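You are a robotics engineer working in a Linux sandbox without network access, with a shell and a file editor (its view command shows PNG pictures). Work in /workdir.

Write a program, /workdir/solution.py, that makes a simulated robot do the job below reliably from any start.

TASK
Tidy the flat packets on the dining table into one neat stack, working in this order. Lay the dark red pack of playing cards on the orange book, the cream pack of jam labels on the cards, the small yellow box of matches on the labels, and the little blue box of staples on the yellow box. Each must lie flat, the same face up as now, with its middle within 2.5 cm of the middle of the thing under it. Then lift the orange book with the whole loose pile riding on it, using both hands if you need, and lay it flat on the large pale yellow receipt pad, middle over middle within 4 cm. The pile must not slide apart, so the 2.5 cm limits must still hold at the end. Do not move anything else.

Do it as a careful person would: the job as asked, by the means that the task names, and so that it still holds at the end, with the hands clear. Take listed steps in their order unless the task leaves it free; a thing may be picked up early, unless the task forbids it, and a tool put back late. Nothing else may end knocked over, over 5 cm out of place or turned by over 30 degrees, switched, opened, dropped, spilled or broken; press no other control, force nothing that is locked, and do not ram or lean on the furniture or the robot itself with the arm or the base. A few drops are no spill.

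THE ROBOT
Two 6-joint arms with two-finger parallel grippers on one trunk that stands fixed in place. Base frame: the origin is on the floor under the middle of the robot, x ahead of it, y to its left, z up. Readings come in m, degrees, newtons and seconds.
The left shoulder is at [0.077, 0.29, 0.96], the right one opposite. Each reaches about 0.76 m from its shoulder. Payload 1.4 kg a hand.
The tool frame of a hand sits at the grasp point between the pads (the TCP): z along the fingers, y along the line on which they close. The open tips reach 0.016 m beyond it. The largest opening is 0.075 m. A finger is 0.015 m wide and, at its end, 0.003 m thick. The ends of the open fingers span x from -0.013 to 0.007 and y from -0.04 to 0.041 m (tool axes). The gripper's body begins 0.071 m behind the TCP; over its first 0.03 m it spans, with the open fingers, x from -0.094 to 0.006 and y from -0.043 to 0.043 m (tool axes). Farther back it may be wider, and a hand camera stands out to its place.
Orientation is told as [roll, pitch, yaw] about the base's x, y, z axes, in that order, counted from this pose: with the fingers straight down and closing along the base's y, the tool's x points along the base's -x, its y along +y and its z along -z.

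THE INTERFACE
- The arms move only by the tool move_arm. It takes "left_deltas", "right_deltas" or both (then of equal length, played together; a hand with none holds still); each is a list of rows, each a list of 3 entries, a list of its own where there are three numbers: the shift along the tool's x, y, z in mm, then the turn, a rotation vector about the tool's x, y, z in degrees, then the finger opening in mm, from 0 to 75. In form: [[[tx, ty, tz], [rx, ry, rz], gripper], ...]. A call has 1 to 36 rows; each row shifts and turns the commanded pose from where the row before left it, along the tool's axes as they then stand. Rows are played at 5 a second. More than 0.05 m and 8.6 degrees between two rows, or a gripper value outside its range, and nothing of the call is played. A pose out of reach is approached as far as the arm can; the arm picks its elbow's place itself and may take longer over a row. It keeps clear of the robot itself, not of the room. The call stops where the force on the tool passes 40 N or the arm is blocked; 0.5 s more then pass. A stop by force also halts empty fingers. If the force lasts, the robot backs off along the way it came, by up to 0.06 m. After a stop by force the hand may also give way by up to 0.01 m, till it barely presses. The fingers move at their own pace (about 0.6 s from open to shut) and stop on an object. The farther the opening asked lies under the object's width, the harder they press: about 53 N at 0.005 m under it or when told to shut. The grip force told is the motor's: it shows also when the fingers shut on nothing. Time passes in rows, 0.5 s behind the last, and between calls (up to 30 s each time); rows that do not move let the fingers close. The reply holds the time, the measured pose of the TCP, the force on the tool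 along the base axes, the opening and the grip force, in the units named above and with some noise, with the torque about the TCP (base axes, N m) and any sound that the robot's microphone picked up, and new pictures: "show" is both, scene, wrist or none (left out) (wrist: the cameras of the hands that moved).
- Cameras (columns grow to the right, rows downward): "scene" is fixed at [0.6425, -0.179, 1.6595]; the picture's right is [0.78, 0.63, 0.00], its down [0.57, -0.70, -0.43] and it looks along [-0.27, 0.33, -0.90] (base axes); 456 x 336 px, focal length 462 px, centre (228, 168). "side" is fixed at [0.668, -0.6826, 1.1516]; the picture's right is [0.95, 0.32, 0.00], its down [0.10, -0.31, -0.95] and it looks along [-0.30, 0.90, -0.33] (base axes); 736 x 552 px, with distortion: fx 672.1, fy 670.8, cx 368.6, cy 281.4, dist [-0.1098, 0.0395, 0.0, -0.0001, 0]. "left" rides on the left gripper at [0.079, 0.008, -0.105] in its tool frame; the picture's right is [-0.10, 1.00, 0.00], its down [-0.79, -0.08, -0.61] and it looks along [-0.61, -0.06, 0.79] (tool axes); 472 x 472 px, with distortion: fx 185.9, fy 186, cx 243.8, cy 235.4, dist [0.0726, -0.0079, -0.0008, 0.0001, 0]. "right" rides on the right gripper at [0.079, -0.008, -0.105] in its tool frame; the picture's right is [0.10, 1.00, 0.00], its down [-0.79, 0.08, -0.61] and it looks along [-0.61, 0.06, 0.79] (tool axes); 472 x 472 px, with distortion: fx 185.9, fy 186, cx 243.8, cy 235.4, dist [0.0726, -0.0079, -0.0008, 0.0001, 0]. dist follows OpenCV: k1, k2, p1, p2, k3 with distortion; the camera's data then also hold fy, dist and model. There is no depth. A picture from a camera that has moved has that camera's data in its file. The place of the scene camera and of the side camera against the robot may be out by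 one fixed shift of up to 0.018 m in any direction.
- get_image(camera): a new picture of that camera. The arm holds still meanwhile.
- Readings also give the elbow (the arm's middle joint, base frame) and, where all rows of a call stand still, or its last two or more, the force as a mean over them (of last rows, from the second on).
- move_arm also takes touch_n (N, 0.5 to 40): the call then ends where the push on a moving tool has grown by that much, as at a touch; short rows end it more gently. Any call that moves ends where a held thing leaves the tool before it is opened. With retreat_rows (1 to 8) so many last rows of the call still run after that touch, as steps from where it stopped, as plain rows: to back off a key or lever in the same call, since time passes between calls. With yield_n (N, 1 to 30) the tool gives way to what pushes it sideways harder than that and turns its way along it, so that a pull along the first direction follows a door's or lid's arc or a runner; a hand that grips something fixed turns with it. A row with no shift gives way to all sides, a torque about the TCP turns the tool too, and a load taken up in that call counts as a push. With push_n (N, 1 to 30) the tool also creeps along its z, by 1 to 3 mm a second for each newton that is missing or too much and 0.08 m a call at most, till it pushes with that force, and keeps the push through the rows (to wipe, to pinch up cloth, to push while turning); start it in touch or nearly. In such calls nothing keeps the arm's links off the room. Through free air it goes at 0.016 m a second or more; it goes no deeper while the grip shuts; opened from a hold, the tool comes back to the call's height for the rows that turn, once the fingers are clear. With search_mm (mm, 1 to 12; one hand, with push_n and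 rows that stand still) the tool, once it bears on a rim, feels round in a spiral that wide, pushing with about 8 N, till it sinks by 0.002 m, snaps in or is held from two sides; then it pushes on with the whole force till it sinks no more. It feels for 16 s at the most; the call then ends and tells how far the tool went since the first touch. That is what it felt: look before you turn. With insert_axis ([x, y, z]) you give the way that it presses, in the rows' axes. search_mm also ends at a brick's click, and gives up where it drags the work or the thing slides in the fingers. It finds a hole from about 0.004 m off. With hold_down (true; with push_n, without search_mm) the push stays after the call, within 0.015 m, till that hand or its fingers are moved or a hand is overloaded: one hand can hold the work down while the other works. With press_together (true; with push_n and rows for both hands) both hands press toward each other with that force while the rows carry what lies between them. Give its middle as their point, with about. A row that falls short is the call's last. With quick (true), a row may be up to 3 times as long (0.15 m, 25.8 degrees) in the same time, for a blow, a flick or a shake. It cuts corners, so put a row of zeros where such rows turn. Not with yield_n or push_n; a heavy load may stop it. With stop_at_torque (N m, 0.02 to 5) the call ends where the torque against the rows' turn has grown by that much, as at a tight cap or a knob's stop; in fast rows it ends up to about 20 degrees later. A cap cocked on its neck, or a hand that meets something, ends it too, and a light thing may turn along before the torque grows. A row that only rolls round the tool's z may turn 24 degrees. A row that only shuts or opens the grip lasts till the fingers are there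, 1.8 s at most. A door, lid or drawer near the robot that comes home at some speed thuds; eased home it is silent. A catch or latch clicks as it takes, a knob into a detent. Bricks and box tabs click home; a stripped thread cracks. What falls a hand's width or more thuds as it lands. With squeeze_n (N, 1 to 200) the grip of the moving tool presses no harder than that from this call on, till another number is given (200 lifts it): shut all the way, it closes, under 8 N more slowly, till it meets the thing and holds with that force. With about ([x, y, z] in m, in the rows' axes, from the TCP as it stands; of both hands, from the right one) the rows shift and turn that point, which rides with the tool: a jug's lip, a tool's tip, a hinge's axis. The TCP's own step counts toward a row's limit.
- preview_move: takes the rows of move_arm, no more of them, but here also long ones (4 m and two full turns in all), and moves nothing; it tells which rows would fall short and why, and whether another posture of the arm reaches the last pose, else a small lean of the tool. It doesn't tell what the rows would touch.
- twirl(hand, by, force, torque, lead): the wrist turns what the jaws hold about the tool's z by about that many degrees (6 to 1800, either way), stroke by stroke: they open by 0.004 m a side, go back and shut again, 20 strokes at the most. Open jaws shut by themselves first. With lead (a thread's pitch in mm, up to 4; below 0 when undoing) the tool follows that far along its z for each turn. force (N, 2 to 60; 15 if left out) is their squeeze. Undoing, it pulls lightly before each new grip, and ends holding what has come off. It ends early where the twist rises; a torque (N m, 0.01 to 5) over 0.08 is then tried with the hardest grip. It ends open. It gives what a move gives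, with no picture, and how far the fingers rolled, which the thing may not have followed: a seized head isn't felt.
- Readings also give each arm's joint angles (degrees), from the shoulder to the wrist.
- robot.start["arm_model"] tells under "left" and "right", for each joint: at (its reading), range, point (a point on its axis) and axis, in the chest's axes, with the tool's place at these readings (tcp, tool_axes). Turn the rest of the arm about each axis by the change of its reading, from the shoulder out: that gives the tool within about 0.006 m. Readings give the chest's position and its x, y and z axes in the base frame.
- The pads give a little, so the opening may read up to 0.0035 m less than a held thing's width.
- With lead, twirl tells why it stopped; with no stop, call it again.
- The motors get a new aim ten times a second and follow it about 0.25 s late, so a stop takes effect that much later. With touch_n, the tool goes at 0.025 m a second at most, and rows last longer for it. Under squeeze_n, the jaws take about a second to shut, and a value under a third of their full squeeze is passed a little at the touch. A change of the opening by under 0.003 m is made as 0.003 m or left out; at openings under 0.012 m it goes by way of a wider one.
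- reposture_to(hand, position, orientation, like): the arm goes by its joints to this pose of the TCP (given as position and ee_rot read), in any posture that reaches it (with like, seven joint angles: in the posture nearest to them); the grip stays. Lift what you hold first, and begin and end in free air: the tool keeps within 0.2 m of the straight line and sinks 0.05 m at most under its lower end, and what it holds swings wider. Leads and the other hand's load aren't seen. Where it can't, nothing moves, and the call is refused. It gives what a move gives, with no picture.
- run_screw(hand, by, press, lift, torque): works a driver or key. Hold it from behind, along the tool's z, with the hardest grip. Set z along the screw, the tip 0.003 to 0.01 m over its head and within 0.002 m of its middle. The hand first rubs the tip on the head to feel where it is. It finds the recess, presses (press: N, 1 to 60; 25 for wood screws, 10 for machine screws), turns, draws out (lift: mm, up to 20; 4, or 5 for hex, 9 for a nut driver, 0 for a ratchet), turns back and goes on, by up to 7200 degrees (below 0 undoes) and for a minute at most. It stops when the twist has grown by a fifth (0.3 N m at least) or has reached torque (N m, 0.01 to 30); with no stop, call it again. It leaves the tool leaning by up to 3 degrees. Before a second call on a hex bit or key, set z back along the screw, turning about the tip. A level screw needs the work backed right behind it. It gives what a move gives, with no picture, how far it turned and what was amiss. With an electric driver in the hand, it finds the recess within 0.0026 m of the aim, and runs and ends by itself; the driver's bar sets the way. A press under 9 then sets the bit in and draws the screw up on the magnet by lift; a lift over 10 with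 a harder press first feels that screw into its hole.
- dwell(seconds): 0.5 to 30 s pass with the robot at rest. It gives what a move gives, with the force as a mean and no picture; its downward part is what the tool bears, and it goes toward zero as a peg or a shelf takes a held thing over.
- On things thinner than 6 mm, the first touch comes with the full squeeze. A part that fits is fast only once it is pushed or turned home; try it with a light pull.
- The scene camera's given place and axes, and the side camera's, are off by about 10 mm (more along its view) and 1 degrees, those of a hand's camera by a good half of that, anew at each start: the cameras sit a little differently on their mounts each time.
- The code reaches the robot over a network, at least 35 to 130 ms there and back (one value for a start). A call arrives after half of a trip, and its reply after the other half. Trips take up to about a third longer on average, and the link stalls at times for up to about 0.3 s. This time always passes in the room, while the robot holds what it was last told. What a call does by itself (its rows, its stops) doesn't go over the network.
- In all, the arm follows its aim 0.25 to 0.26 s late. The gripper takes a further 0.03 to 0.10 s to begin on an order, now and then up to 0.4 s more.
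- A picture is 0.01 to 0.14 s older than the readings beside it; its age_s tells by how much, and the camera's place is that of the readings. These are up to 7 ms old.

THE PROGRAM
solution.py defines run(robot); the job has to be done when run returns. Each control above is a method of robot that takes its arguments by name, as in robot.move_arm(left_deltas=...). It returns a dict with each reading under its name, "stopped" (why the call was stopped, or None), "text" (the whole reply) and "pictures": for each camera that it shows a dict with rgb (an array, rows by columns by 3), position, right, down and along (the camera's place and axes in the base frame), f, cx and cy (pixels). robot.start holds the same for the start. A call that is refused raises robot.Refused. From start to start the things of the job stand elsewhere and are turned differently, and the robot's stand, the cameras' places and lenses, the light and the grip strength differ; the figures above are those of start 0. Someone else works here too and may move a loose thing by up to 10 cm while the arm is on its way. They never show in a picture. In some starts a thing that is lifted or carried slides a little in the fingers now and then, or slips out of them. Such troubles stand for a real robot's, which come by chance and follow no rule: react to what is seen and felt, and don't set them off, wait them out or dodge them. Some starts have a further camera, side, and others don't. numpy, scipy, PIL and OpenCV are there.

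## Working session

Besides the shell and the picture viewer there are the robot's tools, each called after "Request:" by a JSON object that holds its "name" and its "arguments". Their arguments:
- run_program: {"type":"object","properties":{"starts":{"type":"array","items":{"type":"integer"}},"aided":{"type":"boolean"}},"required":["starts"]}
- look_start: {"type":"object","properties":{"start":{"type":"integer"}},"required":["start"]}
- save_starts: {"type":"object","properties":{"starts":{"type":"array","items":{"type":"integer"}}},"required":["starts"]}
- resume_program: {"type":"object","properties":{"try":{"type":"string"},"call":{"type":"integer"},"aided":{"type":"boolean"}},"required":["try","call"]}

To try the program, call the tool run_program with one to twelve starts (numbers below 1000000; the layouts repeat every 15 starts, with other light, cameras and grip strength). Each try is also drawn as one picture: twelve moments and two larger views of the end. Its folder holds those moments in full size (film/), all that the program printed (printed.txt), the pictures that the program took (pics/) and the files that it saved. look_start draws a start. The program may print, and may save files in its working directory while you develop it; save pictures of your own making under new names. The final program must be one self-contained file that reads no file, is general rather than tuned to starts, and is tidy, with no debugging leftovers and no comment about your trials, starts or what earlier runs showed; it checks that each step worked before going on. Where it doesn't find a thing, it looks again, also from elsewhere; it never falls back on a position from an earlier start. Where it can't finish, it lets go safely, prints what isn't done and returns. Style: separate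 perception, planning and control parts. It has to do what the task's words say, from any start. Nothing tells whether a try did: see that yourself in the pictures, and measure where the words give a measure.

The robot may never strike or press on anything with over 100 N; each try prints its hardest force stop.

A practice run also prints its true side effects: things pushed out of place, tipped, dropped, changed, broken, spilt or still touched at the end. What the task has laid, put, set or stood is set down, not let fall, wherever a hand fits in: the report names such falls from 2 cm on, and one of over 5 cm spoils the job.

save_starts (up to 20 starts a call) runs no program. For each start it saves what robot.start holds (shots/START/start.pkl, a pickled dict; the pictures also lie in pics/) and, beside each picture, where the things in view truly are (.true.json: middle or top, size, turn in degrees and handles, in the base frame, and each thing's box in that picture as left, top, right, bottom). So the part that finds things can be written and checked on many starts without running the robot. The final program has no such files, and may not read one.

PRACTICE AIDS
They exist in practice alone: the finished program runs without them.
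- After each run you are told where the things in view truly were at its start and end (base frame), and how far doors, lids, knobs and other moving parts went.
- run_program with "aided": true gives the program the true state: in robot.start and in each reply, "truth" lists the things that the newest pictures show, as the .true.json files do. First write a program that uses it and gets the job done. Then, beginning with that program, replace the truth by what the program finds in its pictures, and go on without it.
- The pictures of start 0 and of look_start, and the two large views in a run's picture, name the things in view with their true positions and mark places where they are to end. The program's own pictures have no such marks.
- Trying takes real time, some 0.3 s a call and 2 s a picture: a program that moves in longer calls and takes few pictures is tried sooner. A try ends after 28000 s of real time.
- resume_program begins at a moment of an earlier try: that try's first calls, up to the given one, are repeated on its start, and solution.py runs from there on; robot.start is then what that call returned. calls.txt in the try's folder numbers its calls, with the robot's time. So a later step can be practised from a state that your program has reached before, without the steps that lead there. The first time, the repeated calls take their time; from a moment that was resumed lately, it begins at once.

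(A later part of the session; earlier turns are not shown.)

```bash
cd /workdir/dev; cat src/a_base.py src/b_perception.py
```

```text
"""Stack four packets on the orange book, then lay the book with its pile on the receipt pad.

The file has four parts: geometry and the known things, perception, planning and control.
Lengths are in metres and angles in radians unless a name says otherwise.
"""
import contextlib
import copy
import functools
import itertools
import math
import re
from dataclasses import dataclass, replace

import cv2
import numpy as np
from scipy.spatial.transform import Rotation

# ======================================================================================
# Geometry and the known things
# ======================================================================================

UP = np.array([0.0, 0.0, 1.0])
FINGERS_DOWN = np.diag([-1.0, 1.0, -1.0])
TABLE_Z = 0.75
SIDES = ("left", "right")
rad = math.radians


def turn(vector):
    """Rotation matrix (or matrices) of a rotation vector."""
    return Rotation.from_rotvec(vector).as_matrix()


def turn_vector(matrix):
    return Rotation.from_matrix(matrix).as_rotvec()


def yawed(angle):
    return turn(np.multiply.outer(angle, UP))


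def bearing(angle):
    return np.array([math.cos(angle), math.sin(angle), 0.0])


def wrap(angle, period=2 * math.pi):
    return (angle + period / 2) % period - period / 2


def flat_distance(a, b):
    return math.hypot(a[0] - b[0], a[1] - b[1])


def shrunk(vector, by):
    length = np.linalg.norm(vector)
    return vector * max(0.0, length - by) / (length + 1e-12)


@dataclass(frozen=True, eq=False)
class Pose:
    p: np.ndarray
    R: np.ndarray

    def __mul__(self, other):
        return Pose(self.p + self.R @ other.p, self.R @ other.R)

    def inverse(self):
        return Pose(-self.R.T @ self.p, self.R.T)

    def apply(self, points):
        return self.p + np.asarray(points) @ self.R.T

    def shifted(self, by):
        return Pose(self.p + by, self.R)

    def toward(self, other, part):
        swing = turn_vector(other.R @ self.R.T)
        return Pose(self.p + part * (other.p - self.p), turn(part * swing) @ self.R)

    def angle_to(self, other):
        return float(np.linalg.norm(turn_vector(other.R @ self.R.T)))

    @property
    def yaw(self):
        return math.atan2(self.R[1, 0], self.R[0, 0])

    @property
    def tilt(self):
        return math.acos(min(1.0, self.R[2, 2]))


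def lying(centre, yaw):
    return Pose(np.array(centre, float), yawed(yaw))


@dataclass(frozen=True)
class Thing:
    """A box of known size (length, width, thickness) and colour in neutral light, and which of its edges show best."""
    name: str
    size: tuple
    colour: tuple
    telling: str = "outline"

    @property
    def half(self):
        return np.array(self.size) / 2

    @property
    def thickness(self):
        return self.size[2]


CARDS = Thing("pack of playing cards", (0.090, 0.060, 0.016), (170, 72, 74))
LABELS = Thing("pack of jam labels", (0.080, 0.060, 0.008), (222, 214, 188))
MATCHES = Thing("box of matches", (0.070, 0.050, 0.020), (228, 196, 76))
STAPLES = Thing("box of staples", (0.060, 0.035, 0.015), (86, 136, 150))
BOOK = Thing("orange book", (0.200, 0.150, 0.036), (220, 150, 50), "top")
BOOK_FROM_BESIDE = replace(BOOK, size=(0.200, 0.150, 0.0345), telling="sides")  # its pages show, hardly its covers
PAD = Thing("receipt pad", (0.190, 0.100, 0.012), (220, 203, 110))
BINDER = Thing("red display book", (0.320, 0.233, 0.033), (226, 44, 42), "top")
LAPTOP = Thing("laptop", (0.350, 0.234, 0.030), (48, 47, 47), "top")
LOWER_BOOK = Thing("book under the orange one", (0.200, 0.150, 0.040), (140, 100, 60), "top")
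CREAM_BOOK = Thing("book under the pad", (0.220, 0.150, 0.040), (222, 214, 188), "top")
PACKETS = (CARDS, LABELS, MATCHES, STAPLES)
PILE = (BOOK, *PACKETS)
LARGE_THINGS = (BOOK, PAD, CREAM_BOOK, BINDER, LOWER_BOOK, LAPTOP)
THINGS = (*LARGE_THINGS, *PACKETS)
LIES_ON = {BOOK: LOWER_BOOK, PAD: CREAM_BOOK, CREAM_BOOK: BINDER}


class Setback(Exception):
    """A step did not work out; the job may still go on from what is seen next."""


# ======================================================================================
# Perception
# ======================================================================================

SURE, RECOGNISED, PLAUSIBLE, EDGE_ON = 1.6, 1.22, 1.1, 0.95  # qualities of a sighting
CORNER_SIGNS = np.array([[x, y, z] for x in (-1, 1) for y in (-1, 1) for z in (-1, 1)], float)

# Outline of one finger as its hand camera sees it: tool axes, y counted from the pad's face.
FINGER_OUTLINE = np.array([[-0.0370, 0.0, -0.0300], [-0.0072, 0.0, 0.0133], [0.0058, 0.0, 0.0145],
                           [0.0067, 0.0025, 0.0139], [0.0087, 0.0061, -0.0154], [0.0087, 0.0206, -0.0500]])
FINGER_ROOT = np.array([[0.009, 0.028, -0.070], [0.009, 0.0, -0.070], [-0.094, 0.0, -0.070]])
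HAND_BODY = CORNER_SIGNS * [0.050, 0.055, 0.045] + [-0.044, 0.0, -0.115]


def to_lab(rgb):
    return cv2.cvtColor(np.asarray(rgb, np.float32) / 255, cv2.COLOR_RGB2LAB)


def tint(lab):
    """Colour with most of the shading taken out."""
    return np.concatenate([lab[..., :1] * 0.15, lab[..., 1:] * 100 / (lab[..., :1] + 30)], -1)


@functools.lru_cache(maxsize=32)
def likeness_table(colour):
    """For 64 levels a channel: how much a colour looks like `colour` in shade or in strong light."""
    levels = np.arange(64) * 4 + 1.5
    cube = tint(to_lab(np.stack(np.meshgrid(levels, levels, levels, indexing="ij"), -1).reshape(-1, 1, 3)))[:, 0]
    best = np.zeros(len(cube), np.float32)
    for gain in np.geomspace(0.35, 1.8, 24):
        shade = tint(to_lab(np.minimum(np.multiply(colour, gain), 255).reshape(1, 1, 3)))[0, 0]
        gap = np.square(cube - shade).sum(1) / 11.0 ** 2 + (math.log(gain) / 0.9) ** 4
        best = np.maximum(best, 1 / (1 + gap ** 1.5))
    return best.reshape(64, 64, 64)


class View:
    """One picture, freed of its distortion, with the pose of its camera (x right, y down, z along)."""

    def __init__(self, picture):
        rgb = np.ascontiguousarray(picture["rgb"], np.uint8)
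        self.shape = rgb.shape[:2]
        self.f, self.centre = float(picture["f"]), np.array([picture["cx"], picture["cy"]], float)
        self.usable = np.ones(self.shape, np.uint8)
        if picture.get("dist") is not None:
            lens, pinhole = (np.array([[self.f, 0, picture["cx"]], [0, fy, picture["cy"]], [0, 0, 1]])
                             for fy in (picture.get("fy", self.f), self.f))
            maps = cv2.initUndistortRectifyMap(lens, np.array(picture["dist"], float), None, pinhole,
                                               self.shape[::-1], cv2.CV_32FC1)
            rgb = cv2.remap(rgb, *maps, cv2.INTER_CUBIC, borderMode=cv2.BORDER_REPLICATE)
            self.usable = cv2.remap(self.usable, *maps, cv2.INTER_NEAREST)
        self.usable = cv2.erode(self.usable, np.ones((7, 7)), borderValue=0)
        self.rgb, self.lab = rgb, to_lab(rgb)
        axes = Rotation.from_matrix(np.column_stack([picture[k] for k in ("right", "down", "along")]))
        self.camera = Pose(np.array(picture["position"], float), axes.as_matrix())

        smooth = cv2.GaussianBlur(self.lab, (0, 0), 0.8)
        self.gx, self.gy = (cv2.Sobel(smooth, -1, dx, 1 - dx) / 8 for dx in (1, 0))
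        xx, yy, xy = (cv2.GaussianBlur((a * b).sum(2), (0, 0), 0.8)
                      for a, b in ((self.gx, self.gx), (self.gy, self.gy), (self.gx, self.gy)))
        energy = xx + yy
        floor = max(1.0, 2.5 * float(np.percentile(energy, 20)))
        self.edges = np.dstack([xx - yy, 2 * xy]) / (energy + floor)[..., None]
        self.roughness = np.linalg.norm(self.edges, axis=2)
        self.noise = floor
        self.bodies = []

    def pixels(self, in_camera):
        return in_camera[..., :2] / np.maximum(in_camera[..., 2:], 1e-3) * self.f + self.centre

    def project(self, points):
        return self.pixels((points - self.camera.p) @ self.camera.R)

    def at_height(self, pose, height):
        """A flat pose, moved along the line of sight to a known height."""
        eye = self.camera.p
        return lying(eye + (pose.p - eye) * (height - eye[2]) / (pose.p[2] - eye[2]), pose.yaw)

    def index(self, pixels):
        """Flat indices of pixels; those outside the picture land on its unusable border."""
        column = np.clip(pixels[..., 0] + 0.5, 0, self.shape[1] - 1).astype(np.intp)
        return np.clip(pixels[..., 1] + 0.5, 0, self.shape[0] - 1).astype(np.intp) * self.shape[1] + column

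    def shadow_of(self, points, margin):
        """Mask of the convex body spanned by the points."""
        local = (points - self.camera.p) @ self.camera.R
        local[:, 2] = np.maximum(local[:, 2], 0.01)
        mask = np.zeros(self.shape, np.uint8)
        cv2.fillConvexPoly(mask, cv2.convexHull(np.rint(self.pixels(local)).astype(np.int32)), 1)
        return cv2.dilate(mask, np.ones((2 * margin + 1,) * 2))

    def usable_without(self, bodies, margin=2):
        usable = self.usable.copy()
        for points in bodies:
            usable[self.shadow_of(points, margin) > 0] = 0
        return usable

    def likeness(self, colour):
        levels = cv2.medianBlur(self.rgb, 3) >> 2
        return likeness_table(tuple(colour))[levels[..., 0], levels[..., 1], levels[..., 2]]

    def spread_edges(self, blur):
        """Edge directions (as double angles), widened so that a coarse search still meets them."""
        return cv2.GaussianBlur(self.edges, (0, 0), blur) * max(1.0, math.hypot(blur, 1.6) / 2.0)

    def nearest_edges(self, pixels, normals, reach):
        """Offset along each normal to the strongest edge within reach, and how clear that edge is."""
        steps = np.arange(-reach, reach + 0.01, 0.25)
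        x, y = np.moveaxis(pixels[:, None] + steps[:, None] * normals[:, None], -1, 0).astype(np.float32)
        gx, gy = (cv2.remap(g, x, y, cv2.INTER_LINEAR) for g in (self.gx, self.gy))
        nx, ny = normals[:, 0, None, None], normals[:, 1, None, None]
        across, along = np.square(gx * nx + gy * ny).sum(2), np.square(gx * ny - gy * nx).sum(2)
        peak = (across[:, 1:-1] >= across[:, :-2]) & (across[:, 1:-1] > across[:, 2:])
        clear = peak * (across / (across + 3 * along + self.noise))[:, 1:-1]
        merit = clear * across[:, 1:-1] ** 0.2 * np.exp(-0.5 * (steps[1:-1] / reach * 1.5) ** 2)
        row, at = np.arange(len(pixels)), merit.argmax(1)
        left, middle, right = (across[row, at + k] for k in range(3))
        shift = np.clip(0.5 * (left - right) / np.minimum(left - 2 * middle + right, -1e-9), -0.5, 0.5)
        return steps[at + 1] + 0.25 * shift, clear[row, at]


def snap_to_edges(view, outline, sigma, usable, reaches=(3.0, 2.5, 2.0, 1.5, 1.5), start=None):
    """Robust fit of parameters with zero-mean priors `sigma`, so that an outline lies on the edges.

    outline(x) gives points and their directions in the camera's frame, and the points' weights.
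    Returns the parameters and the share of the outline that found an edge.
    """
    x, support = np.zeros(len(sigma)) if start is None else start, 0.0
    for reach in reaches:
        points, directions, weights = outline(x)
        pixels = view.pixels(points)
        normals = np.cross(points, directions)[:, :2]
        normals /= np.linalg.norm(normals, axis=1, keepdims=True) + 1e-12
        weights = weights * usable.ravel()[view.index(pixels)]
        offsets, clear = view.nearest_edges(pixels, normals, reach)
        slope = np.column_stack([((view.pixels(outline(x + 1e-5 * unit)[0]) - pixels) * normals).sum(1) / 1e-5
                                 for unit in np.eye(len(x))])
        step = np.zeros(len(x))
        for scale in (reach, reach / 2, reach / 3):
            miss = offsets - slope @ step
            trust = weights * clear ** 2 / (1 + (miss / scale) ** 2) ** 2
            step = np.linalg.solve(slope.T @ (slope * trust[:, None]) + np.diag(1 / sigma ** 2),
                                   slope.T @ (trust * offsets) - x / sigma ** 2)
        x = x + step
        support = float(weights @ (clear * (abs(offsets - slope @ step) < 1.0)) / (weights.sum() + 1e-9))
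    return x, support


def squared_up(view, usable, doubt=rad(4)):
    """The camera's axes, corrected so that the room's straight edges run along the base's axes.

    Returns the axes and their remaining uncertainty.
    """
    finder = cv2.createLineSegmentDetector(cv2.LSD_REFINE_STD, 0.8, 0.6)
    channels = np.clip(view.lab * [2.55, 2, 2] + [0, 88, 88], 0, 255).astype(np.uint8)
    found = [finder.detect(channel)[0] for channel in cv2.split(channels)]
    lines = np.vstack([np.zeros((0, 4))] + [f[:, 0] for f in found if f is not None])
    ends = lines.reshape(-1, 2, 2)
    length = np.linalg.norm(ends[:, 0] - ends[:, 1], axis=1)
    keep = length > 14
    for part in (0.1, 0.5, 0.9):
        keep &= usable.ravel()[view.index(ends[:, 0] * part + ends[:, 1] * (1 - part))] > 0
    if keep.sum() < 8:
        return view.camera.R, doubt
    length = length[keep]
    rays = np.dstack([(ends[keep] - view.centre) / view.f, np.ones((len(length), 2))]) @ view.camera.R.T
    rays /= np.linalg.norm(rays, axis=2, keepdims=True)
    planes, middles = np.cross(rays[:, 0], rays[:, 1]), rays.sum(1)
    planes /= np.linalg.norm(planes, axis=1, keepdims=True)
    middles /= np.linalg.norm(middles, axis=1, keepdims=True)

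    steps = np.linspace(-2.25 * doubt, 2.25 * doubt, 13)
    trials = turn(np.stack(np.meshgrid(steps, steps, steps), -1).reshape(-1, 3))
    misses = abs(np.einsum("tij,nj->tni", trials, planes)).min(2)
    fix = trials[(np.exp(-0.5 * (misses / rad(1.2)) ** 2) @ length).argmax()]
    row = np.arange(len(length))
    for k in range(15):
        fixed = planes @ fix.T
        lever = np.sqrt(np.maximum(1 - (middles @ fix.T) ** 2, 0.02))
        axis = abs(fixed / lever).argmin(1)
        miss = (fixed / lever)[row, axis]
        slope = np.cross(fixed, np.eye(3)[axis]) / lever[row, axis, None]
        sigma = rad(0.15) + 0.25 / length + rad(1.0) * 0.6 ** k
        trust = 1 / sigma ** 2 / (1 + (miss / sigma / 1.5) ** 2) ** 2
        normal = slope.T @ (slope * trust[:, None]) + np.eye(3) / doubt ** 2
        fix = turn(np.linalg.solve(normal, -slope.T @ (trust * miss) - turn_vector(fix) / doubt ** 2)) @ fix
    return fix @ view.camera.R, 1 / math.sqrt(np.linalg.eigvalsh(normal)[0])


def finger_points(outline, opening):
    return [(outline + [0, opening / 2, 0]) * [1, side, 1] for side in (1, -1)]


def gripper_bodies(tool, opening):
    """Convex pieces of the hand that its own camera sees."""
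    tips = finger_points(FINGER_OUTLINE[:5], opening)
    roots = finger_points(np.vstack([FINGER_OUTLINE[[0, 4, 5]], FINGER_ROOT]), opening)
    return [tool.apply(points) for points in tips + roots + [HAND_BODY]]


def calibrate_mount(view, mount, opening):
    """The pose of a hand camera in its tool frame, from where the fingers show; and the fit's support."""
    points, directions = [], []
    for finger in finger_points(FINGER_OUTLINE, opening):
        for a, b, count in zip(finger, finger[1:], (14, 4, 2, 7, 10)):
            points.append(a + np.outer((np.arange(count) + 0.5) / count, b - a))
            directions.append(np.tile(b - a, (count, 1)))
    points, directions = np.vstack(points), np.vstack(directions)

    def moved(x):
        return Pose(mount.p + x[:3], turn(x[3:]) @ mount.R)

    def outline(x):
        camera = moved(x)
        return (points - camera.p) @ camera.R, directions @ camera.R, np.ones(len(points))

    steps = np.arange(-0.0195, 0.02, 0.0015)
    shifts = np.stack(np.meshgrid(steps, steps, steps), -1).reshape(-1, 3)
    local = (points - mount.p - shifts[:, None]) @ mount.R
    wanted = double_angle(np.cross(*outline(np.zeros(6))[:2])[:, :2])
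    met = view.spread_edges(1.0).reshape(-1, 2)[view.index(view.pixels(local))]
    start = np.r_[shifts[(met * wanted).sum((1, 2)).argmax()], 0, 0, 0]
    x, support = snap_to_edges(view, outline, np.repeat([0.006, rad(0.4)], 3), view.usable, start=start)
    return moved(x), support


def double_angle(normals):
    a, b = normals[..., 0], normals[..., 1]
    return np.stack([a * a - b * b, 2 * a * b], -1) / (a * a + b * b + 1e-18)[..., None]


class BoxModel:
    """Sample points of a thing: along its edges, on its top beside the lettering, and around it."""

    def __init__(self, thing, count):
        self.thing, half = thing, thing.half
        spacing = 4 * (half[0] + half[1]) / count
        points, axes, faces = [], [], []
        for axis in range(3):
            u, v = (axis + 1) % 3, (axis + 2) % 3
            number = max(1, round(2 * half[axis] / spacing))
            for su, sv in ((1, 1), (1, -1), (-1, 1), (-1, -1)):
                signs = np.zeros(3)
                signs[[u, v]] = su, sv
                for part in (np.arange(number) + 0.5) / number * 2 - 1:
                    points.append((signs + 0.94 * part * np.eye(3)[axis]) * half)
                    axes.append(axis)
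                    faces.append([su * np.eye(3)[u], sv * np.eye(3)[v]])
        self.points, self.directions, self.faces = np.array(points), np.eye(3)[axes], np.array(faces)
        self.on_top, self.upright = self.faces[..., 2].max(1) > 0, self.faces[..., 2].T == 0
        rim = np.array([[a, b] for a in np.linspace(-1, 1, 7) for b in np.linspace(-1, 1, 5)
                        if max(abs(a), abs(b)) == 1])
        inner = np.vstack([rim * (1 - 0.2 * half[1] / half[:2]), rim[::2] * [0.65, 0.55]])
        self.top = np.c_[inner, np.ones(len(inner))] * half

    def edges(self, centres, axes):
        """For poses in the camera's frame: edge points, their directions and their weights."""
        points = centres[:, None] + self.points @ axes.swapaxes(1, 2)
        directions = self.directions @ axes.swapaxes(1, 2)
        eye = -np.einsum("hi,hij->hj", centres, axes)
        limits = abs(self.faces) @ self.thing.half
        first, second = (eye @ self.faces[:, k].T > limits[:, k] for k in (0, 1))
        border = first ^ second
        telling = {"outline": border, "top": self.on_top,
                   "sides": first & self.upright[0] | second & self.upright[1]}[self.thing.telling]
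        return points, directions, (first | second) * np.where(telling, 1.0, 0.35), border


box_model = functools.lru_cache(maxsize=None)(BoxModel)


@dataclass
class Sighting:
    pose: Pose
    score: float
    support: float
    fill: float
    seen: float

    @property
    def quality(self):
        return self.support + self.score

    def merit(self, expected):
        """The quality, less a toll for lying away from where the thing was expected."""
        return self.quality - 15 * np.linalg.norm(self.pose.p - expected.p)


class Finder:
    """Looks for one thing in one view, leaving out what the given bodies hide."""

    def __init__(self, view, thing, hidden=()):
        self.view, self.thing = view, thing
        self.usable = view.usable_without(hidden)
        self.likeness = view.likeness(thing.colour)
        self.random = np.random.default_rng(0)
        self.spread = functools.lru_cache(maxsize=None)(lambda blur: view.spread_edges(blur).reshape(-1, 2))

    def measure(self, centres, axes, blur):
        """Scores of many poses, with the colour match of their tops and the share in view."""
        view, model = self.view, box_model(self.thing, 36)
        usable, likeness = self.usable.ravel(), self.likeness.ravel()
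        centres, axes = (centres - view.camera.p) @ view.camera.R, view.camera.R.T @ axes
        points, directions, weights, border = model.edges(centres, axes)
        pixels = view.pixels(points)
        at = view.index(pixels)
        planes = np.cross(points, directions)
        normals = planes[..., :2] / (np.linalg.norm(planes[..., :2], axis=2, keepdims=True) + 1e-12)
        shown = weights * usable[at]
        seen = shown.sum(1) / (weights.sum(1) + 1e-9)
        edge = ((self.spread(blur)[at] * double_angle(normals)).sum(2) * shown).sum(1) / (shown.sum(1) + 3)

        outward = -np.sign(np.einsum("hni,hi->hn", planes, centres))[..., None] * normals
        around = view.index(pixels + outward * (2 + blur))
        counted = border * usable[around]
        ring = (likeness[around] * counted).sum(1) / (counted.sum(1) + 1e-9)

        top = view.index(view.pixels(centres[:, None] + model.top @ axes.swapaxes(1, 2)))
        counted = usable[top] * (np.einsum("hi,hi->h", centres, axes[..., 2]) < -1.5 * self.thing.half[2])[:, None]
        fill = (likeness[top] * counted).sum(1) / (counted.sum(1) + 1.0)
        rough = (view.roughness.ravel()[top] * counted).sum(1) / (counted.sum(1) + 1e-9)
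        score = (edge + 0.7 * fill - 0.3 * ring - 0.3 * rough) * np.minimum(1, 0.4 + seen)
        return score, fill, seen

    def share_seen(self, pose):
        return float(self.measure(pose.p[None], pose.R[None], 1.0)[2][0])

    def metres_per_pixel(self, point):
        return max(0.05, float((point - self.view.camera.p) @ self.view.camera.R[:, 2])) / self.view.f

    def search(self, middle, extent, height_doubt, yaw=None, yaw_doubt=math.pi / 2, count=4):
        """Sightings of the thing lying flat within `extent` (x, y) of `middle`, the best first."""
        step = max(self.thing.size[1] / 12, 1.5 * self.metres_per_pixel(middle))
        step = min(step, max(extent) / 2)
        blur = float(np.clip(round(0.6 * step / self.metres_per_pixel(middle)), 1, 5))
        offsets = [np.arange(-int(e / step), int(e / step) + 1) * step for e in extent]
        spots = middle + np.stack(np.meshgrid(*offsets, [0.0]), -1).reshape(-1, 3)
        probes = np.array([[a, b, 0] for a in (-0.6, 0, 0.6) for b in (-0.6, 0, 0.6)]) * self.thing.half[1]
        at = self.view.index(self.view.project(spots[:, None] + probes + self.thing.half * UP))
        shown = self.usable.ravel()[at]
        match = (self.likeness.ravel()[at] * shown).sum(1) / (shown.sum(1) + 0.5)
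        spots = spots[np.argsort(-match)[:min(1200, int((match > 0.2).sum()))]]
        if not len(spots):
            return []
        turns = int(math.ceil(yaw_doubt / rad(7.5)))
        yaws = (yaw or 0.0) + np.arange(-turns, turns + (yaw_doubt < math.pi / 2)) * yaw_doubt / turns
        scores = np.array([self.measure(spots, np.tile(yawed(a), (len(spots), 1, 1)), blur)[0] for a in yaws])
        sightings = []
        for _ in range(count):
            k, i = np.unravel_index(scores.argmax(), scores.shape)
            if scores[k, i] < 0.15:
                break
            near = np.linalg.norm(spots - spots[i], axis=1) < 0.3 * self.thing.size[1]
            scores[np.outer(abs(wrap(yaws - yaws[k], math.pi)) < rad(25), near)] = -1
            sightings.append(self.refine(lying(spots[i], yaws[k]), step, rad(5), height_doubt))
        return sorted(sightings, key=lambda s: -s.quality)

    def refine(self, pose, doubt, yaw_doubt, height_doubt, tilt_doubt=1e-4):
        """The best pose near a guess: a shrinking random search, then a fit to the edges."""
        ray = pose.p + self.thing.half * UP - self.view.camera.p
        lift = ray / ray[2] if abs(ray[2]) > 0.3 * np.linalg.norm(ray) else UP
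        moves = np.array([[1, 0, 0], [0, 1, 0], lift])
        sigma = np.array([doubt, doubt, height_doubt, tilt_doubt, tilt_doubt, yaw_doubt])

        def posed(x):
            return pose.p + x[..., :3] @ moves, turn(x[..., 3:]) @ pose.R

        mean, spread = np.zeros(6), np.diag(sigma ** 2)
        coarse = np.clip(0.5 * max(doubt, 0.3 * height_doubt) / self.metres_per_pixel(pose.p), 1, 5)
        for blur in np.rint(np.geomspace(coarse, 0.7, 7)):
            trials = np.vstack([mean, self.random.multivariate_normal(mean, spread, 300, method="eigh")])
            score = self.measure(*posed(trials), float(blur))[0] - 0.004 * np.square(trials / sigma).sum(1)
            elite = trials[np.argsort(-score)[:25]]
            mean, spread = elite[:10].mean(0), 1.3 * np.cov(elite.T) + np.diag((0.03 * sigma) ** 2)

        camera, model = self.view.camera, box_model(self.thing, 110)

        def outline(x):
            centre, axes = posed(x)
            parts = model.edges(((centre - camera.p) @ camera.R)[None], (camera.R.T @ axes)[None])
            return [part[0] for part in parts[:3]]

        x, support = snap_to_edges(self.view, outline, sigma * [3, 3, 1, 1, 1, 3], self.usable, start=mean)
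        centre, axes = posed(x)
        score, fill, seen = (float(v[0]) for v in self.measure(centre[None], axes[None], 1.0))
        return Sighting(Pose(centre, axes), score, support, fill, seen)
```

```bash
cd /workdir/dev; cat src/b_scene.py src/c_arm.py
```

```text
def rest_height(thing):
    """The height of a thing's middle before anything is moved."""
    under = LIES_ON.get(thing)
    return (rest_height(under) + under.half[2] if under else TABLE_Z) + thing.half[2]


def alike(thing, a, b):
    return flat_distance(a.p, b.p) < 0.35 * thing.size[1] and abs(wrap(a.yaw - b.yaw, math.pi)) < rad(12)


class Scene:
    """Where the things are believed to lie. Their heights follow from what they lie on."""

    def __init__(self):
        self.poses = {}
        self.last_seen = {}
        self.refuted = []
        self.blocked = []
        self.table = None

    def top(self, thing):
        return self.poses[thing].p[2] + thing.half[2]

    def bottom(self, thing):
        return self.poses[thing].p[2] - thing.half[2]

    def corners(self, thing):
        return self.poses[thing].apply(CORNER_SIGNS * thing.half)

    def is_over(self, point, thing, margin=0.0):
        local = self.poses[thing].inverse().apply(point)
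        return bool((abs(local[:2]) < thing.half[:2] + margin).all())

    def lies_on(self, thing, base, within):
        return (thing in self.poses and base in self.poses and abs(self.bottom(thing) - self.top(base)) < 0.004
                and flat_distance(self.poses[thing].p, self.poses[base].p) < within)

    def riders(self, thing):
        """The packets that lie over a thing, the lowest first."""
        above = [t for t in PACKETS if t in self.poses and self.is_over(self.poses[t].p, thing, 0.01)
                 and self.poses[thing].inverse().apply(self.poses[t].p)[2] > thing.half[2]]
        return sorted(above, key=self.top)

    def move(self, thing, pose):
        """Put a thing elsewhere, with the packets that lie on it."""
        if thing in self.poses and thing in PILE:
            motion = pose * self.poses[thing].inverse()
            for rider in self.riders(thing):
                self.poses[rider] = motion * self.poses[rider]
        self.poses[thing] = pose

    def forget(self, thing):
        self.last_seen[thing] = self.poses.pop(thing).p

    def distances(self, points, without=(), above=0.0):
        """How far points are from the table and from the things, taken as columns; only tops over `above` count."""
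        nearest = points[..., 2] - (TABLE_Z if TABLE_Z > above else 0.0)
        for thing, pose in self.poses.items():
            if thing not in without and self.top(thing) > above:
                local = (points - pose.p) @ pose.R
                beyond = np.concatenate([abs(local[..., :2]), local[..., 2:]], -1) - thing.half
                apart = np.linalg.norm(np.maximum(beyond, 0), axis=-1) + np.minimum(beyond.max(-1), 0)
                nearest = np.minimum(nearest, apart)
        return nearest

    def finder(self, view, thing, height):
        if thing is BOOK and view.camera.p[2] < height + 0.06:
            return Finder(view, BOOK_FROM_BESIDE, view.bodies)
        covers = [self.corners(t) for t in self.poses
                  if t is not thing and self.poses[t].p[2] > height + thing.half[2]]
        return Finder(view, thing, view.bodies + covers)

    def ground(self, thing, point):
        """The height of what a thing would rest on, with its middle at or straight under a point."""
        return max([TABLE_Z] + [self.top(t) for t in self.poses
                                if t is not thing and self.is_over(point, t) and self.bottom(t) < point[2]])

    def resting(self, thing, pose):
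        """The pose of a thing that is lowered straight down from the given one."""
        return lying([*pose.p[:2], self.ground(thing, pose.p) + thing.half[2]], pose.yaw)

    def is_buried(self, thing, pose):
        """Whether a packet that lay there would be inside one of the large things."""
        return any(self.is_over(pose.p, t, 0.5 * thing.half[1]) and self.top(t) > pose.p[2] + 0.008
                   for t in self.poses if thing in PACKETS and t not in PILE)

    def objections(self, thing, pose):
        """How often the thing was missed at this place, and whether a packet would lack a footing there."""
        adrift = thing in PACKETS and abs(self.ground(thing, pose.p) + thing.half[2] - pose.p[2]) > 0.004
        return adrift + sum(t is thing and alike(thing, pose, p) for t, p in self.refuted)

    def candidates(self, views, thing, middle, extent):
        """Places within `extent` of `middle` where the views agree on the thing, as (merit, pose)."""
        finders = [self.finder(view, thing, middle[2]) for view in views]
        found = [s for finder in finders for s in finder.search(np.array(middle), extent, 0.005, count=3)]
        tried, ranked = [], []
        for guess in sorted(found, key=lambda s: -s.quality):
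            pose = guess.pose
            if len(tried) == 5 or self.is_buried(thing, pose) or any(alike(thing, pose, p) for p in tried):
                continue
            tried.append(pose)
            pairs = [(f, f.refine(pose, 0.007, rad(2), 0.005)) for f in finders if f.share_seen(pose) > 0.35]
            if pairs:
                weights = np.array([s.seen ** 2 / f.metres_per_pixel(pose.p) for f, s in pairs]) + 1e-9
                qualities = np.array([s.quality for _, s in pairs])
                shares = weights * np.maximum(qualities, 0.01) ** 4
                centre = np.average([s.pose.p for _, s in pairs], 0, shares)
                pose = lying([*centre[:2], middle[2]], wrap(pairs[shares.argmax()][1].pose.yaw, math.pi))
                merit = weights @ qualities / (weights.sum() + 0.1 * weights.max())
                merit -= 0.3 * self.objections(thing, pose) + 30 * max(0.0, abs(centre[2] - middle[2]) - 0.005)
                ranked.append((float(merit), pose))
        return ranked

    def haunts(self, thing):
        """Where to search for a thing, as (middle, extent)."""
        height = rest_height(thing)
        upper = next((t for t in LIES_ON if LIES_ON[t] is thing and t in self.poses), None)
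        if upper and thing not in self.last_seen:
            return [([*self.poses[upper].p[:2], height], (0.1, 0.1))]
        if thing not in PACKETS:
            return [([0.58, 0.0, height], (0.16, 0.7 if thing is LAPTOP else 0.36))]
        haunts = [([0.47, 0.03, height], (0.145, 0.48))]
        if thing in self.last_seen:
            haunts += [([*pose.p[:2], self.top(t) + thing.half[2]], (t.half[0],) * 2) for t, pose in self.poses.items()
                       if t is not thing and flat_distance(pose.p, self.last_seen[thing]) < t.half[0] + 0.15]
        return haunts

    def locate(self, views, thing):
        """Find a thing where it was or, failing that, wherever it could lie. Returns the merit of the find.

        A thing that seems not to have moved keeps its pose, which may stem from a closer look.
        """
        options, known = [], self.poses.get(thing)
        if known:
            self.last_seen[thing] = known.p
            options = [(merit + 0.2, pose) for merit, pose in self.candidates(views, thing, known.p, (0.02, 0.02))]
            if self.riders(thing) or thing not in PILE:
                options.append((SURE, known))
        covered = known and thing in PACKETS and self.riders(thing)
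        if not covered and max([merit for merit, _ in options], default=0.0) < SURE + 0.1:
            for middle, extent in self.haunts(thing):
                options += [(merit - 0.5 * flat_distance(pose.p, self.last_seen.get(thing, pose.p)), pose)
                            for merit, pose in self.candidates(views, thing, middle, extent)]
        merit, pose = max(options, key=lambda item: item[0], default=(0.0, None))
        if known and pose:
            pose = lying(pose.p, known.yaw + wrap(pose.yaw - known.yaw, math.pi))
            if np.linalg.norm(pose.p - known.p) < 0.008 and pose.angle_to(known) < rad(3):
                pose = lying(known.p, known.yaw)
        if merit < PLAUSIBLE:
            self.poses.pop(thing, None)
        elif thing is BOOK:
            self.move(thing, pose)
        else:
            self.poses[thing] = pose
        return merit

    def locate_all(self, views):
        """Locate the large things, then lost packets, then the others from the top down. Returns their merits."""
        packets = sorted(PACKETS, key=lambda t: -self.top(t) if t in self.poses else -np.inf)
        return {thing: self.locate(views, thing) for thing in (*LARGE_THINGS, *packets)}

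    def track(self, view, thing, reach):
        """The thing as a view shows it, within `reach` of where it is believed to be and turned much the same."""
        known = self.poses[thing]
        finder = self.finder(view, thing, known.p[2])
        best = finder.refine(known, 0.006, rad(2), 0.004)
        if best.quality < SURE + 0.2:
            others = finder.search(known.p, (reach, reach), 0.008, known.yaw, rad(6), count=2)
            best = max([best] + others, key=lambda s: s.quality + s.merit(known))
        best.pose = lying(best.pose.p, known.yaw + wrap(best.pose.yaw - known.yaw, math.pi))
        return best


# ======================================================================================
# Planning
# ======================================================================================

FULL_OPENING = 0.075
JOINT_STIFFNESS = np.array([75.0, 75.0, 80.0, 11.0, 11.0, 10.0])
WRIST_CENTRE = np.array([-0.0446, 0.0, -0.166])

# Balls (x, y, z, radius) in tool axes that fill a finger (y from its pad's face) and the rest of the hand.
FINGER_BALLS = np.array([[x, r, z, r] for z, r, ends in (
    (0.014, 0.0015, (0.005, -0.010)), (0.005, 0.0025, (0.004, -0.013)), (-0.004, 0.0035, (0.003, -0.017)),
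    (-0.013, 0.0050, (0.002, -0.021)), (-0.025, 0.0075, (0.000, -0.026)), (-0.040, 0.0105, (-0.003, -0.036)),
    (-0.060, 0.0130, (-0.005, -0.040, -0.075))) for x in ends])
HAND_BALLS = np.array([[x, y, -0.086, 0.015] for x in (-0.080, -0.044, -0.008) for y in (-0.033, 0.0, 0.033)]
                      + [[-0.0446, 0.0, -0.125, 0.033], [*WRIST_CENTRE, 0.038], [0.079, 0.0, -0.105, 0.022]])


def proper(matrix):
    return Rotation.from_matrix(matrix).as_matrix()


def finger_balls(opening):
    """The balls of the finger on the tool's +y side, then those of the other."""
    return np.vstack([(FINGER_BALLS + [0, opening / 2, 0, 0]) * [1, side, 1, 1] for side in (1, -1)])


class Chain:
    """Kinematics of one arm, for many postures at once. `low` and `high` keep the elbow and wrist bent."""

    def __init__(self, start, side):
        model = start["arm_model"][side]
        chest = Pose(np.array(start["chest position"]), proper(np.transpose(start["chest axes"])))
        limits = np.radians(model["range"])
        self.moving = limits[:, 1] > limits[:, 0]
        self.limits = limits[self.moving].T
        self.low, self.high = self.limits + np.radians([[1, 1, 32, 1, 6, 1], [-1, -1, -1, -1, -6, -1]])
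        self.rest = np.radians(model["at"])[self.moving]
        self.points = chest.apply(model["point"])[self.moving]
        axes = np.array(model["axis"])[self.moving] @ chest.R.T
        self.axes = axes / np.linalg.norm(axes, axis=1, keepdims=True)
        self.tool = chest * Pose(np.array(model["tcp"]), proper(np.transpose(model["tool_axes"])))

    def corrected(self, offsets, shift):
        """The same arm with its joints' zeros and its base moved."""
        chain = copy.copy(self)
        chain.rest, chain.points, chain.tool = self.rest - offsets, self.points + shift, self.tool.shifted(shift)
        return chain

    def forward(self, angles):
        """Tool positions and axes, and each joint's point and axis."""
        axes, origin = np.eye(3), np.zeros((len(angles), 3))
        points, directions = [], []
        for point, axis, angle in zip(self.points, self.axes, (angles - self.rest).T):
            points.append(origin + axes @ point)
            axes = axes @ turn(np.outer(angle, axis))
            directions.append(axes @ axis)
            origin = points[-1] - axes @ point
        return origin + axes @ self.tool.p, axes @ self.tool.R, np.stack(points, 1), np.stack(directions, 1)

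    def pose(self, angles):
        position, axes, _, _ = self.forward(angles[None])
        return Pose(position[0], axes[0])

    def sag(self, angles, weight, centre):
        """How far each joint gives under a weight that hangs at `centre` (tool axes)."""
        position, axes, points, directions = self.forward(angles)
        levers = (position + axes @ centre)[:, None] - points
        return -weight * np.cross(directions, levers)[..., 2] / JOINT_STIFFNESS

    def solve(self, positions, axes, seed=None, low=None, high=None, rounds=30):
        """Joint angles for tool poses; where a limit is in the way, the position goes before the axes.

        Returns the angles and by how much the positions and the axes are missed.
        """
        low, high = self.low if low is None else low, self.high if high is None else high
        angles = np.clip(np.broadcast_to(self.rest if seed is None else seed, (len(positions), 6)), low, high)
        for k in range(rounds + 1):
            position, now, points, directions = self.forward(angles)
            shift, swing = positions - position, turn_vector(axes @ now.swapaxes(1, 2))
            if k == rounds or max(abs(shift).max(), 0.1 * abs(swing).max()) < 2e-5:
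                break
            scale = 0.2 if k < 0.6 * rounds else 0.03
            miss = np.hstack([shift, scale * swing])[..., None]
            slopes = np.dstack([np.cross(directions, position[:, None] - points), scale * directions])
            free = np.ones(angles.shape, bool)
            for _ in range(2):
                used = slopes * free[..., None]
                step = np.linalg.solve(used @ used.swapaxes(1, 2) + (0.03 * scale) ** 2 * np.eye(6), used @ miss)[..., 0]
                free &= ~((angles <= low) & (step < 0) | (angles >= high) & (step > 0))
            step /= np.maximum(1, abs(step).max(1, keepdims=True) / 0.4)
            angles = np.clip(angles + step, low, high)
        return angles, np.linalg.norm(shift, axis=1), np.linalg.norm(swing, axis=1)

    def room(self, angles):
        """The least distance from a joint limit."""
        return np.minimum(angles - self.low, self.high - angles).min(1)

    def link_balls(self, angles):
        """Centres and radii of balls that fill the arm from the shoulder to the wrist."""
        points = self.forward(angles)[2]
        parts = np.linspace(0, 1, 5)[:, None]
        centres = np.hstack([points[:, a, None] * (1 - parts) + points[:, a + 1, None] * parts for a in (1, 2)])
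        return centres, np.full(centres.shape[1], 0.040)


class Calibration:
    """An arm's true kinematics: joint offsets and a base shift, fitted to the tool poses that its camera saw."""

    DOUBTS = np.repeat([rad(0.8), rad(2.5), 0.02], 3)

    def __init__(self, nominal):
        self.nominal = self.chain = nominal
        self.errors = np.zeros(9)
        ahead = nominal.rest * [0, 1, 1, 1, 1, 0]  # the readings of position are best in front of the shoulder
        self.positions, self.axes = [(ahead, nominal.pose(ahead).p)], []

    def learn(self, angles, position=None, axes=None):
        """Fit anew; what was seen last holds exactly near where it was seen, the rest only roughly."""
        for fixes, value in ((self.positions, position), (self.axes, axes)):
            if value is not None:
                fixes.append((angles, value))
        for _ in range(3):
            rows, values = [np.diag(1 / self.DOUBTS)], [-self.errors / self.DOUBTS]
            for fixes, rough in ((self.positions, 0.004), (self.axes, rad(0.5))):
                if fixes:
                    postures, seen = map(np.array, zip(*fixes))
                    slopes, misses = self.compare(postures, seen)
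                    sigmas = np.hypot(rough, 0.7 * np.linalg.norm(misses, axis=1))
                    sigmas[-1] = rough * np.clip(abs(postures[-1] - angles).max() / rad(40), 0.05, 1.0)
                    rows += list(slopes / sigmas[:, None, None])
                    values += list(misses / sigmas[:, None])
            self.errors = self.errors + np.linalg.lstsq(np.vstack(rows), np.concatenate(values), rcond=None)[0]
            self.chain = self.nominal.corrected(self.errors[:6], self.errors[6:])

    def compare(self, postures, seen):
        """How seen positions or axes change with the errors, and by how much the chain misses them."""
        position, axes, points, directions = self.chain.forward(postures)
        base = np.tile(np.eye(3), (len(postures), 1, 1))
        if seen.ndim == 2:
            return np.hstack([np.cross(directions, position[:, None] - points), base]).swapaxes(1, 2), seen - position
        return np.hstack([directions, 0 * base]).swapaxes(1, 2), turn_vector(seen @ axes.swapaxes(1, 2))
```

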